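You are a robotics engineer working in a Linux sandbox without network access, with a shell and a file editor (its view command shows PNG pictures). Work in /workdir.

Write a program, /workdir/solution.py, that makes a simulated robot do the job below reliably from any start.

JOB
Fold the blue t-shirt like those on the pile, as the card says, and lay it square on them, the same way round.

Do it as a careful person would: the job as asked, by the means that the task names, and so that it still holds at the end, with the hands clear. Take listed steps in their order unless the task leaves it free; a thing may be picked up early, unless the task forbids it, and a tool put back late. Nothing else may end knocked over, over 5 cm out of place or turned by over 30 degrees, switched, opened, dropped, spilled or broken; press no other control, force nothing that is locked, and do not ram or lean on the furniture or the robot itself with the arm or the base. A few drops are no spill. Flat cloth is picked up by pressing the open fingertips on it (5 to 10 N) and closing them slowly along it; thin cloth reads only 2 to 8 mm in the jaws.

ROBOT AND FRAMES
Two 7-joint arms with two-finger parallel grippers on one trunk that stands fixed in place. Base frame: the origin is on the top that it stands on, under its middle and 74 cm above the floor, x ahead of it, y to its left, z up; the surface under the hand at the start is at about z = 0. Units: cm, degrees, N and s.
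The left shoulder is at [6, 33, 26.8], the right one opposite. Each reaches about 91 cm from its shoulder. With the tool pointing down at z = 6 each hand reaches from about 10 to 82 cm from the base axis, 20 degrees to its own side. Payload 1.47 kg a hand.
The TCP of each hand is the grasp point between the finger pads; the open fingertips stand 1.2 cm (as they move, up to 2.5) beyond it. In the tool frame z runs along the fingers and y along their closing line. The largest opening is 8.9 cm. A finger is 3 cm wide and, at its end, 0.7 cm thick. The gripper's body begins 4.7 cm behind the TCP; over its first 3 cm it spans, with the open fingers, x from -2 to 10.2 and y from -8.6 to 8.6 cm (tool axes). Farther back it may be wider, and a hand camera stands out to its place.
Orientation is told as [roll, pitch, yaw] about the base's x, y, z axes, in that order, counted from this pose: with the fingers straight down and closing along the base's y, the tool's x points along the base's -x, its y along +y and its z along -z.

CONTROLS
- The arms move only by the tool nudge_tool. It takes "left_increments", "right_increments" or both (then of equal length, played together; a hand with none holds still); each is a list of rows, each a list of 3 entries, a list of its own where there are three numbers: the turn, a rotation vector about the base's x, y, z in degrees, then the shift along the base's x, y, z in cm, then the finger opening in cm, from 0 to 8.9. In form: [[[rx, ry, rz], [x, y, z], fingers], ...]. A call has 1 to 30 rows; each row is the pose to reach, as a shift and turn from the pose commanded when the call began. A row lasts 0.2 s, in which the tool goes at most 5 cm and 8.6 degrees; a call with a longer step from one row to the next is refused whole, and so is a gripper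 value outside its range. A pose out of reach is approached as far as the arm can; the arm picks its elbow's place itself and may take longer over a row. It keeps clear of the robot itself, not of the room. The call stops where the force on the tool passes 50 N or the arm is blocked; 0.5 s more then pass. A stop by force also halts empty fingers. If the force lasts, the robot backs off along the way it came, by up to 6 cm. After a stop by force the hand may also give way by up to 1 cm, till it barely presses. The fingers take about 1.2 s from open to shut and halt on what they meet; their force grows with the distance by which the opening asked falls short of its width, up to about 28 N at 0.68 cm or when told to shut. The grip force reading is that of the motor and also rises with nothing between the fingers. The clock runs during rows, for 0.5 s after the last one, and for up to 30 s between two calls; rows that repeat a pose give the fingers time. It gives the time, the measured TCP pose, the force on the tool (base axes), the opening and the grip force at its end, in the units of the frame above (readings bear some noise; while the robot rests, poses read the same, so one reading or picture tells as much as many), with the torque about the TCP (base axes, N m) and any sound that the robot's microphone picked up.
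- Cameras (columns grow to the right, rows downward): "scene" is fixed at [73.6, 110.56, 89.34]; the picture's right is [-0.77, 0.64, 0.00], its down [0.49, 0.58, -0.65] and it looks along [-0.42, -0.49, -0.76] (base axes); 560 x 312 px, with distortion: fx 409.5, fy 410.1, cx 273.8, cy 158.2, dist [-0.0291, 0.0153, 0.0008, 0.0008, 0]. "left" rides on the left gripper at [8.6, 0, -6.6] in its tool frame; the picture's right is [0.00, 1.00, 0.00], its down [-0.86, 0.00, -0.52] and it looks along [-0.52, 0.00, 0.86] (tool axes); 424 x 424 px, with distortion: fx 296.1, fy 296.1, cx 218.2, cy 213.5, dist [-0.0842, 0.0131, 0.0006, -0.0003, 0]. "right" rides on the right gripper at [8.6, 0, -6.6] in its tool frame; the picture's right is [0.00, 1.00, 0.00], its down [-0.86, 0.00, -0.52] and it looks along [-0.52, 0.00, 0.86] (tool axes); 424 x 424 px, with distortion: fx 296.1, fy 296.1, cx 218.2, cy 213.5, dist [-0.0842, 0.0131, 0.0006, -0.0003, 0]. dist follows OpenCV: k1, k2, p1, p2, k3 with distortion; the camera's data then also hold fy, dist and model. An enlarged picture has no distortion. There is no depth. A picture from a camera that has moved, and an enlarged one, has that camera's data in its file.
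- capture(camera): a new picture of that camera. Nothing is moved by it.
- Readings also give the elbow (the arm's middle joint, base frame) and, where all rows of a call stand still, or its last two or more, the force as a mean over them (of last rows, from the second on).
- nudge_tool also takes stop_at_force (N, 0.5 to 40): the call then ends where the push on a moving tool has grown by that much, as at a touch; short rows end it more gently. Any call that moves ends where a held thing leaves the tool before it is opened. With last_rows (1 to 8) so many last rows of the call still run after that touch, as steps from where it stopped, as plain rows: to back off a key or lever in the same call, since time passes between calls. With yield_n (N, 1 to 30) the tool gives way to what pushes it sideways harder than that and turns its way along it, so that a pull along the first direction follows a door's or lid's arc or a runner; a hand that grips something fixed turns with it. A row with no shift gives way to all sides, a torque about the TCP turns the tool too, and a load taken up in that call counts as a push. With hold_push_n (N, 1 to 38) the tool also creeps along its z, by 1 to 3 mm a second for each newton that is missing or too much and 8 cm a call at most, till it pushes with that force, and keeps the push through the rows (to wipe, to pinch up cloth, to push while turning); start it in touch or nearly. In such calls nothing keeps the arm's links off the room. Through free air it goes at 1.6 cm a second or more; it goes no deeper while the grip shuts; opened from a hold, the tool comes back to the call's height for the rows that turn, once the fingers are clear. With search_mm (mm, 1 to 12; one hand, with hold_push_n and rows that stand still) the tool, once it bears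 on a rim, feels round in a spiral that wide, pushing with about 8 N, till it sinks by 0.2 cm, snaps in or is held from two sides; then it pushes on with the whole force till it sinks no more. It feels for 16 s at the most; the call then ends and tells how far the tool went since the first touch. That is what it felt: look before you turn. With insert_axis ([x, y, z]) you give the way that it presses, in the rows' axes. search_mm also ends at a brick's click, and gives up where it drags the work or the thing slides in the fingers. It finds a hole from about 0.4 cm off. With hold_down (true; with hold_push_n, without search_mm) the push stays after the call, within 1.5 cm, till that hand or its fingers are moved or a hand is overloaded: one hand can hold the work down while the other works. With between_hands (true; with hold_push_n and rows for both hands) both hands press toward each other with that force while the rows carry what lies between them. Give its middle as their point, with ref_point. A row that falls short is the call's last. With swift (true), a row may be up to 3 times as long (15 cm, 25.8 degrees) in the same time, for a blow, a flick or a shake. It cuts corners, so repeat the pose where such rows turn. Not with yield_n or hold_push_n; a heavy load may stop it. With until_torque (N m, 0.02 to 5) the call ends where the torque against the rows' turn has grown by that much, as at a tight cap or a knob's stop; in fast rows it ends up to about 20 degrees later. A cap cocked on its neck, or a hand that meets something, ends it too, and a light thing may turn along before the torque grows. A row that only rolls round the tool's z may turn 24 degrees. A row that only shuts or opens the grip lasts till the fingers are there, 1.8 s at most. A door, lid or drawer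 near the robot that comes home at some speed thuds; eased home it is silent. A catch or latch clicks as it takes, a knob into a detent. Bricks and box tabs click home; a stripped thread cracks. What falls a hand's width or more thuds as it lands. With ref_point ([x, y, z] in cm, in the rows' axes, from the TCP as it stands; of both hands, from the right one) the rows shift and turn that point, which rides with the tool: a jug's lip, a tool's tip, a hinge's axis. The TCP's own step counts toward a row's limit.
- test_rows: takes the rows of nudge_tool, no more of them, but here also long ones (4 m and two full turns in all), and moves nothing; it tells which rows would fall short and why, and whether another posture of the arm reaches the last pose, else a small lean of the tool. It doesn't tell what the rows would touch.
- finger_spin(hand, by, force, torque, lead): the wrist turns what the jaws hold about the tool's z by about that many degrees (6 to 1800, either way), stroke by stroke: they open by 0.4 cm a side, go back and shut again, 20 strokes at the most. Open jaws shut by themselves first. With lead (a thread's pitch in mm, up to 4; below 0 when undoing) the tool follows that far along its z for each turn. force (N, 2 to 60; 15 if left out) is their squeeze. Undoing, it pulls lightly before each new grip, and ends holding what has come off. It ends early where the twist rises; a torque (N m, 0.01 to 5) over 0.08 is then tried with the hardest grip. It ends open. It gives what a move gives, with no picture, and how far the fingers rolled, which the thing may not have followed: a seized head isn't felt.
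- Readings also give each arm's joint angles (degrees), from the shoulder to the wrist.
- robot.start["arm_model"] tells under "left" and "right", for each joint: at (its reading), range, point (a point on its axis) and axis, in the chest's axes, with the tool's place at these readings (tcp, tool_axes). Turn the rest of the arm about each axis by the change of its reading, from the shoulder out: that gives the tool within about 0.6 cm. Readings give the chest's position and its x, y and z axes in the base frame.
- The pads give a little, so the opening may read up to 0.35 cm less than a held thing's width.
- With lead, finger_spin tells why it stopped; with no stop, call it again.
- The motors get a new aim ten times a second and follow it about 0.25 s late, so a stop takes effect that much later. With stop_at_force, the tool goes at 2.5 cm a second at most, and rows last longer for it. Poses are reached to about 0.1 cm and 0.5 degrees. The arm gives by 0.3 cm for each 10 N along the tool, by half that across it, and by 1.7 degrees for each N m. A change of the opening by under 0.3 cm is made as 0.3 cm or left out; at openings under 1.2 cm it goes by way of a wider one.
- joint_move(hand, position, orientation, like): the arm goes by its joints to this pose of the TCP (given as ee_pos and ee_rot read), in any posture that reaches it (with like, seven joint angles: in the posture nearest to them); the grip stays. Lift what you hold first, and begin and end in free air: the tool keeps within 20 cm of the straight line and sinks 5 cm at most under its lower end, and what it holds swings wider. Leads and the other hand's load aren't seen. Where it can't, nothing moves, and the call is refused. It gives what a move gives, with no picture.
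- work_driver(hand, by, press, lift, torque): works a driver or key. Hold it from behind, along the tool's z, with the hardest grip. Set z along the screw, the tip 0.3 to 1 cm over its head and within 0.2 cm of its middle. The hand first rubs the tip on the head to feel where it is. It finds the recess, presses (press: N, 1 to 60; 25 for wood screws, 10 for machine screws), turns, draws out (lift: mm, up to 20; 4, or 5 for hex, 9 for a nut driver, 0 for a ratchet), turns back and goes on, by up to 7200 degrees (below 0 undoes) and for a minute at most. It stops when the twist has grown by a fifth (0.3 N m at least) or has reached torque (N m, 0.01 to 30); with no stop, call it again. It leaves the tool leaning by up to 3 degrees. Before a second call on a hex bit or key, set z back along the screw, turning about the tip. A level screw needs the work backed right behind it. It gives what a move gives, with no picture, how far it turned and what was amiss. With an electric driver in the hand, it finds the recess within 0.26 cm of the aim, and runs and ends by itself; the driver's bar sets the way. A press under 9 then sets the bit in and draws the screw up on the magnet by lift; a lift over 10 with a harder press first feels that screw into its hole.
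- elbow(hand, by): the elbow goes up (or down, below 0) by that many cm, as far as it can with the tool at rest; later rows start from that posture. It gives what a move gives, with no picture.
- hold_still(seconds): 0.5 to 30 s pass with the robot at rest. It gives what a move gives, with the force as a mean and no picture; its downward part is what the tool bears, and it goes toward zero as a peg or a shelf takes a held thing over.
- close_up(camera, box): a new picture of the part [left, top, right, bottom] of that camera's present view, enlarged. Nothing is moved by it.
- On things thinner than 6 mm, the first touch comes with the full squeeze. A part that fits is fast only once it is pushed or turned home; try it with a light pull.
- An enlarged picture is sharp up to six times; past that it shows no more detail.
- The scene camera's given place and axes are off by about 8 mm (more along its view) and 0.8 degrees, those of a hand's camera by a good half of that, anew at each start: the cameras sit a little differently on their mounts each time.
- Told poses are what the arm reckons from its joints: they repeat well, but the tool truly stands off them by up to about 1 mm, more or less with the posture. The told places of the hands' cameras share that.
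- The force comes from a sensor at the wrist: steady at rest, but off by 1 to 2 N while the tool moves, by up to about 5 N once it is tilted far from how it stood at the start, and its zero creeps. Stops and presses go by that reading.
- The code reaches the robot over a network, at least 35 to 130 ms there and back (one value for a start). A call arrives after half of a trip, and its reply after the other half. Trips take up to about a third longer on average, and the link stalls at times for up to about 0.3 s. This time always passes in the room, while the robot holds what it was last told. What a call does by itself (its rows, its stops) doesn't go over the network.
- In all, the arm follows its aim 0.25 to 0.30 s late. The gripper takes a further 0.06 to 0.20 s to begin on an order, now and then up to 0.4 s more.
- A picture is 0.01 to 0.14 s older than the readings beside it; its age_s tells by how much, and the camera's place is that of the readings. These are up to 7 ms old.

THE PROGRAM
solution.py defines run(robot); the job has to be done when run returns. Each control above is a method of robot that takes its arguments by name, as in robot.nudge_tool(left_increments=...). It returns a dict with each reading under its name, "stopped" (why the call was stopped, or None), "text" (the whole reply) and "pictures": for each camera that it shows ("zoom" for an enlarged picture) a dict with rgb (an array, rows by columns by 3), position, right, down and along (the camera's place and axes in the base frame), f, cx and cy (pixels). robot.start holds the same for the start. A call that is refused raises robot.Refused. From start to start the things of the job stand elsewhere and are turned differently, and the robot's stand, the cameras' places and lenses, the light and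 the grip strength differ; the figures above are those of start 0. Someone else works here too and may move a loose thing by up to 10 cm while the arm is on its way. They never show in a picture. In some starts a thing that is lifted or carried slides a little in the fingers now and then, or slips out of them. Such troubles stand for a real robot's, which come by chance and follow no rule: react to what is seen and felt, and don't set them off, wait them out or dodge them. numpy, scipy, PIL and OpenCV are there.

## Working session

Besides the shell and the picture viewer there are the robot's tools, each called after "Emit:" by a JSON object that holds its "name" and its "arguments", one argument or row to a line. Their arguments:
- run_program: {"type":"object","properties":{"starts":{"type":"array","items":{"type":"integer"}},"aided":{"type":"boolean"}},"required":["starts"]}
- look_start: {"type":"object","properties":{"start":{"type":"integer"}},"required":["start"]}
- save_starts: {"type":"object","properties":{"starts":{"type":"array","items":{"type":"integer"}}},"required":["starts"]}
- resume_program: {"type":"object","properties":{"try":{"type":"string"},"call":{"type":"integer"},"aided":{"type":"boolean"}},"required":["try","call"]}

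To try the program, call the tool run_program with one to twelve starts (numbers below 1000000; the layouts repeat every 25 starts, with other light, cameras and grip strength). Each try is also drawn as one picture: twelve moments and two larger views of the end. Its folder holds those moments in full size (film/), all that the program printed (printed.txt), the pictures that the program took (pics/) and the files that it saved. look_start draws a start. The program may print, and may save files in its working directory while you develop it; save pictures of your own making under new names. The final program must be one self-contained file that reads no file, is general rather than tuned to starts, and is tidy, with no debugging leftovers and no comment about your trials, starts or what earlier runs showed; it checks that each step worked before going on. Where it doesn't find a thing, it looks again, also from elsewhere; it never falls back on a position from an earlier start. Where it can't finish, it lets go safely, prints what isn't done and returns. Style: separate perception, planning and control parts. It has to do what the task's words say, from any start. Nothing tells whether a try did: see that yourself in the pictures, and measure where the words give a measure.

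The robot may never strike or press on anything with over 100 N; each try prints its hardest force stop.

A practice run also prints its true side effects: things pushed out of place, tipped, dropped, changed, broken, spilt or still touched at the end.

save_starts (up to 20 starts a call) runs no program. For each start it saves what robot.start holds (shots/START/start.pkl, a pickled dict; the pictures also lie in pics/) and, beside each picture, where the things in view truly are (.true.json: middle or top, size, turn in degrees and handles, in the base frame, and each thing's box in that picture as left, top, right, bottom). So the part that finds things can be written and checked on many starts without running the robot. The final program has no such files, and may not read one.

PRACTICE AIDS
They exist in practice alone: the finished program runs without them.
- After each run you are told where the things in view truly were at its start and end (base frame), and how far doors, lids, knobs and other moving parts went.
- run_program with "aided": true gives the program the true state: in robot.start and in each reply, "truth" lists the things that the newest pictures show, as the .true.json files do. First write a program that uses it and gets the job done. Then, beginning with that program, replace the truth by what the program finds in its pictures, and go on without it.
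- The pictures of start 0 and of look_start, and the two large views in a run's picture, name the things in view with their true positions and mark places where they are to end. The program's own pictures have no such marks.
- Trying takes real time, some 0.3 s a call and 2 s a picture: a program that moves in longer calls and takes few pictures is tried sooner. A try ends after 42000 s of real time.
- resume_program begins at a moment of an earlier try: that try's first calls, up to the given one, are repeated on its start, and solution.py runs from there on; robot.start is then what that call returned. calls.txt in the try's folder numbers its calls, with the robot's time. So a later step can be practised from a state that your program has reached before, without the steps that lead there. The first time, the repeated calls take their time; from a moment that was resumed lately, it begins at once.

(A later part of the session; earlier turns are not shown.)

View /workdir/v/a.png

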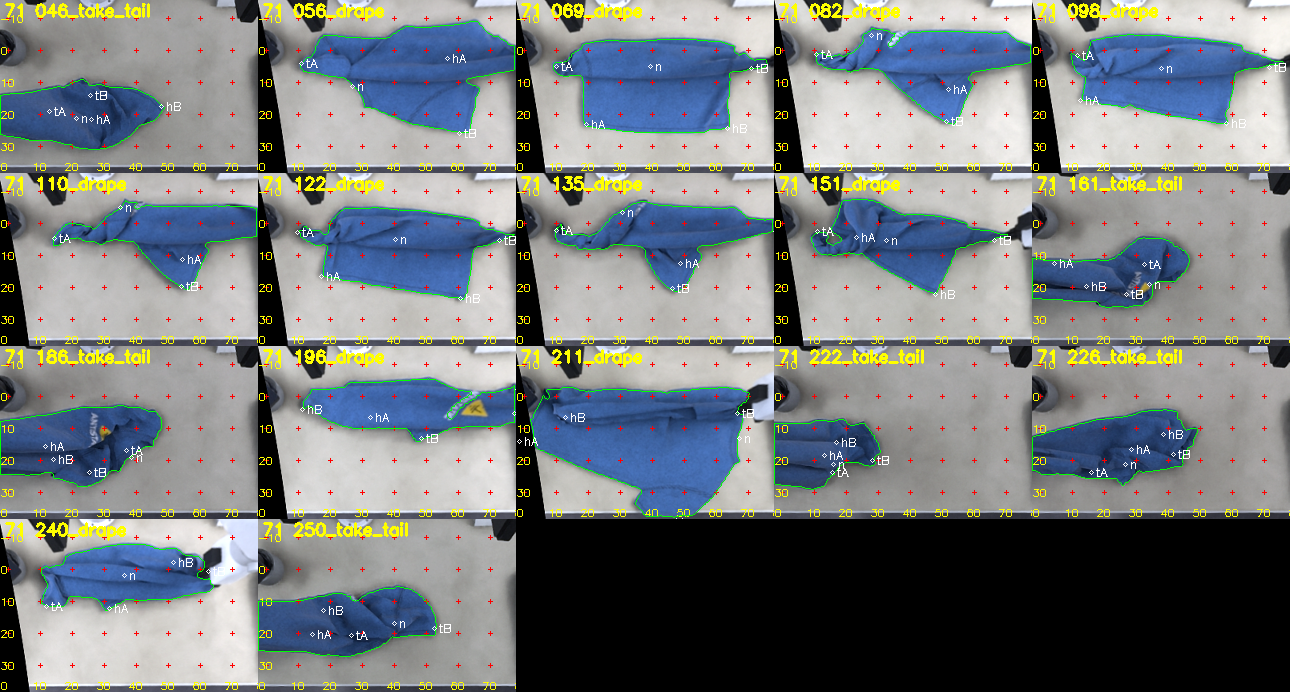

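```bash
cd /workdir; ls; wc -l src/*.py; ls runs | tail -15
```

```text
dev
keep
pics
runs
shots
solution.py
src
src_v2
src_v3
src_v4
src_v5
src_v6
src_v7
start0
v
  254 src/a_base.py
  244 src/b_sight.py
  312 src/c_plan.py
  176 src/d_control.py
  491 src/e_job.py
 1477 total
033_start3
033_start4
033_start5
034_start51
034_start53
034_start58
034_start60
034_start63
034_start65
034_start71
034_start72
034_start73
034_start75
034_start81
034_start86
```

```bash
cd /workdir; cat src/e_job.py
```

```text
class Job:
    """The steps of the job, each checked before the next."""

    def __init__(self, robot):
        self.arms = Arms(robot)
        self.site = None
        self.outline = None
        self.on_pile = False
        self.pile_under_top = Placement([0, 0], 0)

    # -- looking

    def survey(self):
        """Find the pile, the table's edge and its end; two views of the pile tell how the camera sits."""
        arms = self.arms
        arms.swing("right", Aim([36, -40, 35], 0, WIDE, 0))
        for spot, yaw in (([37, 40], 15), ([25, 58], 15), ([45, 25], 0), ([40, 55], -30)):
            arms.swing("left", Aim(at(spot, 58), yaw, WIDE, -31 * heading(yaw)))
            pile = find_pile(arms.picture("left")) or find_pile(arms.picture("scene"))
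            if pile is None:
                continue
            sightings = []
            for turn in (120, 0):
                self.go({"left": Site.lookout(pile.outer(PRINT_ON_PILE), 56, pile.angle + turn)})
                sightings.append(find_pile(arms.picture("left"), pile.origin))
            if all(sightings):
                shift = (sightings[0].origin - sightings[1].origin) @ pile.axes.T
                bias = np.linalg.solve(Placement([0, 0], 120).axes.T - np.eye(2), shift)
                arms.camera_bias["left"] = bias * (np.linalg.norm(bias) < 2)
            picture = arms.picture("left")
            pile = find_pile(picture, pile.origin)
            edge = pile and find_edge(picture, pile, (17, 45), (-50, 25))
            if edge:
                break
        else:
            raise Trouble("the pile and the table's edge were not found")
        room = free_run(picture, Placement(pile.origin, edge.angle + 90), (21, 50))
        frame = Placement([0, 0], edge.angle)
        pile = Placement(frame.inner(pile.origin), pile.angle - edge.angle)
        arms.set_frame(edge.angle)
        self.site = Site(frame.inner(edge.origin)[0], pile.origin[1] + room, pile, arms.shoulders)

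    def view_from(self, lookout, hand="left"):
        """A picture of that hand's camera. The other hand makes way unless it holds the shirt."""
        arms, idle = self.arms, other(hand)
        self.go({hand: lookout} if arms.holds(idle) else {hand: lookout, idle: self.site.rest(idle)})
        for arm in HANDS:
            if arms.contorted(arm) and not arms.holds(arm):
                arms.relax(arm)
        if distance(arms.tip(hand), lookout.tip) > 8:
            raise Trouble(f"the {hand} hand has no room to look")
        return arms.picture(hand)

    def look(self, height=0.5, lookout=None, hand="left"):
        """The shirt's outline on the bare table."""
        site = self.site
        picture = self.view_from(lookout or site.overview(hand), hand)
        self.outline = TopView(picture, site.edge, (site.bed.origin[1] - 35, site.pile_start - 0.4), height).cloth()
        return self.outline

    def look_at_heap(self):
        """A near view of the shirt, wherever it lies on the table. If no hand sees it there, it may be on the pile."""
        for hand in HANDS:
            try:
                heap = self.look(hand=hand).points.mean(0)
            except Trouble:
                continue
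            return self.look(0.5, Site.lookout([self.site.edge - 22, heap[1]], 46))
        self.on_pile = True
        raise Trouble("the shirt is not in view")

    def look_at_pile(self, expected):
        for shift, height in ((0, 50), (-18, 58), (12, 58)):
            top = find_pile(self.view_from(Site.lookout(expected + [0, shift], height)), expected)
            if top:
                self.site.pile = Placement(top.outer(self.pile_under_top.origin), top.angle + self.pile_under_top.angle)
                return self.site.pile
        raise Trouble("the pile is not in view")

    def look_at_stack(self, height):
        site = self.site
        picture = self.view_from(Site.lookout(site.pile.origin, 52))
        return TopView(picture, site.edge + 3, site.pile.origin[1] + np.array([-26, 26]), height).cloth()

    # -- handling

    def go(self, *stations):
        stopped = self.arms.move(*stations)
        if stopped:
            raise Trouble(stopped)

    def carry(self, *stations):
        self.go(*stations)
        for hand in HANDS:
            if self.arms.aims[hand].opening == 0 and not self.arms.holds(hand):
                raise Trouble(f"the {hand} hand has no cloth in it")

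    def touch(self, grips, force, approach=14.0):
        arms = self.arms
        grips = {hand: arms.levelled(hand, grip) for hand, grip in grips.items()}
        self.go({hand: Aim(grip.tip + approach * UP).after(grip) for hand, grip in grips.items()},
                {hand: Aim(grip.tip + 2.2 * UP) for hand, grip in grips.items()})
        for hand, grip in grips.items():
            if distance(arms.tip(hand)[:2], grip.tip[:2]) > 1.5:
                raise Trouble(f"the {hand} hand does not get there")
            arms.move({hand: Aim(at(grip.tip, -1.5)), "speed": 2.5}, stop_at_force=force)

    def pinch(self, grips, least=both(0.15, 0.15)):
        """Pinch up at least that much cloth; a hand that gets less tries again farther in."""
        arms = self.arms
        for approach in (14.0, 4.0, 4.0):
            self.touch(grips, 5.0, approach)
            self.go({hand: Aim(arms.aims[hand].tip - 0.14 * UP) for hand in grips},
                    {hand: Aim(opening=0) for hand in grips})
            grips = {hand: Aim(grip.tip + at(self.outline.inward(grip.tip[:2]), 0)).after(grip)
                     for hand, grip in grips.items() if not arms.holds(hand, least[hand])}
            if not grips:
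                return
            self.go({hand: Aim(arms.aims[hand].tip + 0.5 * UP, opening=grip.opening) for hand, grip in grips.items()})
        raise Trouble("the fingers get no hold of the cloth")

    def held_spots(self, frame):
        return {hand: frame.inner(self.arms.tip(hand)[:2]) for hand in HANDS}

    def release(self, wipes):
        """Let go, stroking the pinched edge flat on the way out."""
        ends = {hand: self.arms.aims[hand].tip + at(wipe, 0) for hand, wipe in wipes.items()}
        ends = {hand: at(end, max(end[2], self.site.floor(end) + 1.5)) for hand, end in ends.items()}
        self.go({hand: Aim(opening=2.5) for hand in ends},
                {**{hand: Aim(end) for hand, end in ends.items()}, "speed": 8.0},
                {hand: Aim(end + 12 * UP) for hand, end in ends.items()})

    def slide(self, hand, places, spot):
        """Press two fingertips on that spot of a flat thing and slide it from the first place through the others."""
        arms, start = self.arms, places[0]
        self.touch({hand: Aim(self.site.above(start.outer(spot), 0), start.angle + 90, WIDE, 0)}, 3.5)
        yaw, height = arms.aims[hand].yaw, arms.tip(hand)[2]
        arms.move({hand: Aim(), "rows": 3},
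                  *[{hand: Aim(at(place.outer(spot), height), yaw + place.angle - start.angle), "speed": 11.0, "rows": 3}
                    for place in places[1:]], hold_push_n=7.0)
        lifted = {hand: Aim(at(arms.tip(hand), 14))}
        if arms.move(lifted):
            self.go(lifted)

    def put_down(self):
        """Lay whatever the hands still hold on the bare table, and take them away."""
        arms, site = self.arms, self.site
        holding = [hand for hand in HANDS if arms.holds(hand)]
        if len(holding) == 2:
            middle = at(site.free_spot(), 40)
            arms.move({hand: Aim(at(arms.tip(hand), 40)) for hand in HANDS},
                      both(Aim(middle + [0, 16, 0], lean=0), Aim(middle - [0, 16, 0], lean=0)))
        for hand in HANDS:
            if hand not in holding[:1]:
                self.withdraw(hand)
        for hand in holding[:1]:
            self.on_pile = False
            spot = site.free_spot()
            arms.move({hand: Aim(at(arms.tip(hand), 62), lean=0)}, {hand: Aim(at(spot - [0, 24], 74))},
                      {"rows": 3}, {hand: Aim(at(spot, 46))}, {hand: Aim(at(spot + [0, 14], 6))})
            self.withdraw(hand)

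    def withdraw(self, hand):
        tip = self.arms.tip(hand)
        self.arms.move({hand: Aim(at(tip, max(tip[2], self.site.floor(tip) + 1)), opening=4.0)},
                       {hand: Aim(at(tip, max(tip[2], 25)))}, {hand: self.site.rest(hand)})

    def take_off_pile(self):
        """Lift a shirt that lies badly off the pile: by what hangs over most, or else by its chest."""
        site = self.site
        self.on_pile = False
        self.outline = self.look_at_stack(PILE_TOP)
        overhang = (abs(site.pile.inner(self.outline.rim)) - PILE_HALF).max(1)
        spot = self.outline.rim[overhang.argmax()]
        spot = spot + 2 * self.outline.inward(spot) if overhang.max() > 8 else site.pile.outer([-12, 0])
        self.pinch({"left": site.grip("left", spot, site.pile.angle + 90, 4.5)})
        self.put_down()

    # -- making room

    def slide_pile(self, goal):
        pile = self.look_at_pile(self.site.pile.origin)
        for _ in range(4):
            if distance(pile.origin, goal.origin) < 1.6:
                return
            self.slide("left", [pile, goal], [-0.5, -3])
            pile = self.look_at_pile(goal.origin)
        raise Trouble("the pile does not slide")

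    def push_pile_home(self):
        """With the fingertips against the lowest shirt's side, so that the top one is left as it lies."""
        site = self.site
        for _ in range(6):
            if distance(site.pile.origin, site.home.origin) < 2.8:
                return
            side, shift = next_push(site)
            behind = unit(side)
            start = site.pile.origin + side + 4.7 * behind
            end = start - 4 * behind + shift
            self.go({"left": Aim(at(start, 16), 45 + wrap(bearing(side) - 45, 180), WIDE, 15 * behind)},
                    {"left": Aim(at(start, -0.5)), "speed": 12.0}, {"left": Aim(at(end, -0.5)), "speed": 8.0},
                    {"left": Aim(at(end + 3 * behind, 0))}, {"left": Aim(at(end + 3 * behind, 14))})
            self.look_at_pile(site.pile.origin + shift)
        raise Trouble("pushing does not get it there")

    # -- opening the heap

    def take_end(self, corner):
        """The right hand takes a corner; the left one fetches it first if it lies too far off."""
        site = self.site
        if distance(corner.origin, site.shoulders["right"]) > 82 or site.crowding("right", corner.origin) > 3:
            spot = np.array([site.edge - 18, site.clearing[1] - 12])
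            self.go({"right": site.rest("right")})
            self.pinch({"left": site.corner_grip("left", corner)})
            self.carry({"left": Aim(at(corner.origin, 20))}, {"left": Aim(at(spot + [0, 8], 30))},
                       {"left": Aim(at(spot, 2))})
            self.release({"left": (0, -3)})
            corner = min(self.look().corners(), key=lambda found: distance(found.origin, spot))
        self.go({"left": site.rest("left")})
        self.pinch({"right": site.corner_grip("right", corner)})

    def take_tail(self):
        """The shirt hangs out from the right hand and trails on the table; the left takes its far end."""
        site = self.site
        end = site.clearing + TAIL_DRAG
        self.carry({"right": Aim(at((self.arms.tip("right")[:2] + site.clearing) / 2, 22))})
        for height in (48, 29):
            self.carry(both(site.rest("left"), Aim()), {"right": Aim(at(site.clearing, height + 32), 90, lean=0)},
                       {"rows": 4}, {"right": Aim(at(end, height)), "speed": 18})
            tail = tail_end(self.look())
            if tail.origin[1] > end[1] + 12:
                break
        self.pinch({"left": site.corner_grip("left", tail)})

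    def spread(self, slack=None):
        """Raise both held points and draw them gently apart. Gives the length of cloth between them."""
        arms, site = self.arms, self.site
        self.carry({hand: Aim(at(arms.tip(hand), max(arms.tip(hand)[2], 16))) for hand in HANDS},
                   holding_up(site, slack or np.clip(distance(arms.tip("left"), arms.tip("right")), 40, 56)))
        arms.move({**holding_up(site, 80), "speed": 2.5}, stop_at_force=2.0)
        if not all(arms.holds(hand) for hand in HANDS):
            raise Trouble("the shirt slipped out while it was spread")
        return distance(arms.tip("left"), arms.tip("right"))

    def tip_out(self, span):
        """Raise the left hand over the right, so that what lies caught between them falls free, and spread again."""
        self.carry(holding_up(self.site, span - 4, 62), {"rows": 5})
        return self.spread()

    def drape(self, span, slack):
        """Lay what hangs between the hands on the table, its lowest part outermost and that much of its top in folds.

        The right hand lets go and looks."""
        site = self.site
        right = np.array([site.edge - 34, site.bed.origin[1] + 5])
        left = right + [0, span - 1.5]
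        back = [0.4 * excess(slack - 30), 0]
        self.carry(both(Aim(at(left + [24, 0], 44)), Aim(at(right + [24, 0], 44))),
                   both(Aim(at(left, slack)), Aim(at(right, slack)), speed=16),
                   both(Aim(site.above(left + back, 5)), Aim(at(right + back, 3))))
        self.release({"right": (0, -2)})
        return self.look(hand="right")

    def take_by_side(self):
        """From a corner in the right hand, regrip till it has a shoulder and the left the very corner of the hem.

        Under both sleeves hangs the whole hem. Under a sleeve and the opposite hem corner hangs the other
        sleeve, with its shoulder and the collar."""
        site = self.site
        self.take_tail()
        hem, by_sleeves = None, False
        for _ in range(8):
            self.mind_time()
            span = self.spread()
            if by_sleeves and span < 60:
                span = self.tip_out(span)
            diagonal = bool(hem) or span > 76.5
            outline = self.drape(span, 29 if diagonal else 37 if by_sleeves else 32)
            corners = outline.corners()
            lowest = max(corners, key=lambda corner: corner.origin[0] - 0.1 * corner.width)
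            dropped = min(corners, key=lambda corner: corner.origin[1])
            shirt = diagonal and find_shoulder(outline, lowest.origin)
            if shirt:
                self.pinch({"right": Aim(at(shirt.outer(SHOULDER_GRIP), 0), shirt.angle + 90, 3.5, 0)})
                return self.spread()
            hem = find_hem(outline, site.edge - 24) if span > 52 else None
            by_sleeves = not hem and span > 60
            if by_sleeves and lowest.origin[1] < dropped.origin[1] + span / 2:
                self.pinch({"right": site.corner_grip("right", lowest)})
                continue
            self.release({"left": (0, 0)})
            if hem or by_sleeves:
                left = site.corner_grip("left", hem[1], 90) if hem else site.corner_grip("left", lowest)
                self.pinch(both(left, site.corner_grip("right", dropped)))
            else:
                self.take_end(lowest)
                self.take_tail()
        raise Trouble("the shirt does not come untangled")

    def lay_out(self, span, overreach):
        """Draw the shirt onto the table; the side that lies beyond the hands comes to lie on top."""
        self.carry(*laying_path(self.site, span, overreach))
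        self.release({"left": (2.5 if overreach else -1.5, 0), "right": (-1.5, 0)})
        shirt = OpenShirt(self.look(), self.site.bed)
        if shirt.miss > 2.5 or shirt.skew > 8:
            raise Trouble("the shirt does not lie open")
        return shirt

    def turn_over(self, shirt):
        """Lift the open shirt by both ends of its outer fold line and lay it out on its other face."""
        ends = fold_line_ends(shirt)
        self.pinch({hand: self.site.grip(hand, end, shirt.angle) for hand, end in ends.items()})
        self.carry({hand: Aim(at(end - [4, 0], 16)) for hand, end in ends.items()},
                   {hand: Aim(at(end - [4, 0], 44)) for hand, end in ends.items()})
        length = distance(*ends.values())
        return self.lay_out(np.clip(self.spread(length) - 1, length + 0.5, length + 4), 0.0)

    def open_out(self):
        """Bring the shirt to lie open, back up, with its inner side and sleeve folded in."""
        self.take_end(loose_end(self.look_at_heap(), self.site))
        span = self.take_by_side()
        shirt = self.lay_out(min(span - 1, 63), 6.5)
        for _ in range(4):
            shirt = self.turn_over(shirt)
            if shirt.lies_true() and not shirt.outline.shows_print():
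                return shirt
        raise Trouble("the shirt does not come to lie flat on its front")

    # -- folding

    def fold_outer_side(self, shirt):
        """Turn the outer side in by its hem corner and its sleeve's root; that draws the sleeve onto the table.

        The left hand keeps the hem corner in place till the sleeve is folded in as well."""
        site = self.site
        grips = {"left": site.grip("left", shirt.corner - [1.7, 1.8] @ shirt.axes, shirt.angle),
                 "right": site.grip("right", shirt.outer([22.5, 12]), shirt.angle)}
        if min(shirt.inner(grip.tip[:2])[0] for grip in grips.values()) < FOLD_HALF + 4:
            raise Trouble("the outer side does not lie on the table")
        folds = {"left": STRIP_WIDTH - shirt.outline.extent(shirt, 180, -60) + 1.1,
                 "right": 0.75 * STRIP_WIDTH - 0.5 * shirt.outline.extent(shirt, 180, -12) + 2.6}
        self.pinch(grips)
        self.carry(*turning_over(shirt, self.held_spots(shirt), folds))
        self.release({"right": -2 * shirt.axes[0]})
        self.fold_outer_sleeve(shirt)
        self.release({"left": -2.5 * shirt.axes[0]})
        return Strip(self.look(1.0), site.bed)

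    def fold_outer_sleeve(self, shirt):
        """Roll what sticks out of the sleeve over onto the back."""
        site = self.site
        outline = self.look(1.0, hand="right")
        shirt = Placement(find_collar(outline, site.bed, (-10, 9))[0].origin, shirt.angle)
        reach, down = find_sleeve_tip(outline, shirt, site.edge)
        if reach > FOLD_HALF + 2:
            self.pinch({"right": site.grip("right", shirt.outer([reach - 1.6, down]), shirt.angle)})
            self.carry(*rolling_over(shirt, self.held_spots(shirt)["right"], reach))
            self.release({"right": -4.5 * shirt.axes[0]})

    def fold_across(self, strip):
        """Carry the shoulders over to the hem, so that the hem ends up behind and the front on top."""
        arms, site = self.arms, self.site
        widths = strip.sides(range(8, 62, 3)).sum(1)
        if widths.max() > 31.3 or widths.min() < 25:
            raise Trouble("the sides are not folded in evenly")
        flat = arms.picture("scene")
        self.pinch({hand: Aim(at(strip.outer(spot), 0), strip.angle, 3.8, 0)
                    for hand, spot in shoulder_spots(site, strip).items()}, both(0.25, 0.25))
        start = Placement((arms.tip("left") + arms.tip("right"))[:2] / 2, strip.angle)
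        across, down = strip.inner(start.origin)
        travel = 2 * (FOLD_LENGTH - down) - FOLD_LOSS
        line = folding_line(site, strip, start.origin, travel)
        self.carry(*drawing_back(start, line, self.held_spots(start)))

        trailing = strip.inner(line.origin)[1] + np.array([37, 50])
        middle = np.diff(strip.sides(np.arange(*trailing, 2))).mean() / 2
        drift = sideways_shift(flat, arms.picture("scene"), strip, trailing)
        line = Placement(line.origin, bearing(strip.outer([across + middle + drift - 0.3, trailing.mean()]) - line.origin) - 90)
        self.carry(*carrying_over(site, line, self.held_spots(line), travel))
        self.release({hand: 5 * line.axes[1] for hand in HANDS})

    def finish_parcel(self):
        """Stroke the collar out if it still lies turned back, and measure the folded shirt."""
        parcel = Parcel(self.look(1.5))
        for height in (1.9, 1.3):
            if not parcel.shows_collar():
                self.go(*stroking_collar(parcel, height))
                parcel = Parcel(self.look(1.5))
        if not parcel.shows_collar() or abs(parcel.size - FOLDED_SIZE).max() > 2.2 or parcel.bulge() > 1.45:
            raise Trouble("the shirt is not folded neatly and to size")
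        return parcel

    # -- putting it on the pile

    def turn_round(self, parcel):
        """Slide the folded shirt to its stand, turning it the way round of the pile."""
        stand = self.site.stand
        for _ in range(4):
            self.go({"left": self.site.rest("left")})
            self.arms.relax("right", Aim(at(parcel.origin, 18), parcel.angle + 90, WIDE, 0))
            self.slide("right", turning_path(self.site, parcel, stand), [3, -2])
            parcel = Parcel(self.look(1.5, Site.lookout(stand.origin, 48)))
            if abs(wrap(stand.angle - parcel.angle)) < 7 and distance(stand.origin, parcel.origin) < 2.5:
                return parcel
        raise Trouble("the folded shirt did not turn")

    def stack(self, parcel):
        """Tow the folded shirt up onto the pile by both ends of the side next to it, with all layers in the grip."""
        pile = self.site.pile
        hem = 2 * parcel.size[0] - HEM_CORNER[1] + 2
        lengthwise = {"left": hem + 3.0 - parcel.size[0] / 2, "right": parcel.size[0] / 2 - 2.6}
        spots = {hand: np.array([x, parcel.outline.extent(parcel, 90, -x) - 1.9]) for hand, x in lengthwise.items()}
        self.pinch({hand: Aim(at(parcel.outer(spot), 0.8), parcel.angle, 4.5, 8 * parcel.axes[1])
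                    for hand, spot in spots.items()}, both(0.65, 0.5))
        self.on_pile = True
        self.carry(*towing(parcel, pile, self.held_spots(parcel)))
        self.release({hand: 1.5 * pile.axes[1] for hand in HANDS})

    def check_stack(self, parcel, bare_pile):
        pile = self.site.pile
        stack = self.look_at_stack(PILE_TOP + 1.0)
        place = parcel.placed_on(bare_pile, stack)
        signs = np.array([[1, 1], [1, -1], [-1, -1], [-1, 1]])
        misses = pile.inner(place.outer(signs * parcel.size / 2)) - signs * FOLDED_SIZE / 2
        if max(abs(misses).max(), (abs(pile.inner(stack.rim)) - FOLDED_SIZE / 2).max()) > 2.4:
            raise Trouble("the shirt does not lie square on the pile")
        top = self.look_at_pile(pile.origin)
        self.pile_under_top = Placement(top.inner(pile.origin), pile.angle - top.angle)
        self.site.pile = pile

    # -- the whole job

    def attempt(self):
        site = self.site
        self.slide_pile(site.parking)
        self.fold_across(self.fold_outer_side(self.open_out()))
        parcel = self.turn_round(self.finish_parcel())
        self.slide_pile(site.loading(parcel))
        bare_pile = self.look_at_stack(PILE_TOP)
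        self.stack(parcel)
        self.check_stack(parcel, bare_pile)

    def mind_time(self):
        if self.arms.state["clock"] > TIME_LIMIT:
            raise TimeUp("time is up")

    def fold_and_stack(self):
        """Whenever a step fails, the shirt is put down and opened out anew."""
        for count in range(ATTEMPTS):
            self.mind_time()
            try:
                if count:
                    self.start_over()
                return self.attempt()
            except Trouble as trouble:
                print(f"Attempt {count + 1} failed: {trouble}.")
        raise Trouble("no attempt worked")

    def start_over(self):
        self.put_down()
        if self.on_pile:
            self.take_off_pile()

    def tidy_up(self):
        """Let go of everything, bring the pile back to its place and take the hands away."""
        if any(self.arms.holds(hand) for hand in HANDS):
            self.put_down()
        try:
            if self.on_pile:
                self.push_pile_home()
            else:
                self.slide_pile(self.site.home)
        finally:
            for hand in HANDS:
                self.withdraw(hand)


def run(robot):
    job = Job(robot)
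    try:
        job.survey()
        job.fold_and_stack()
    except (Trouble, TimeUp) as reason:
        print(f"Not done: the shirt does not lie neatly folded on the pile ({reason}).")
    try:
        if job.site:
            job.tidy_up()
    except Trouble as reason:
        print(f"Not done: the pile may not be back in its place ({reason}).")
```

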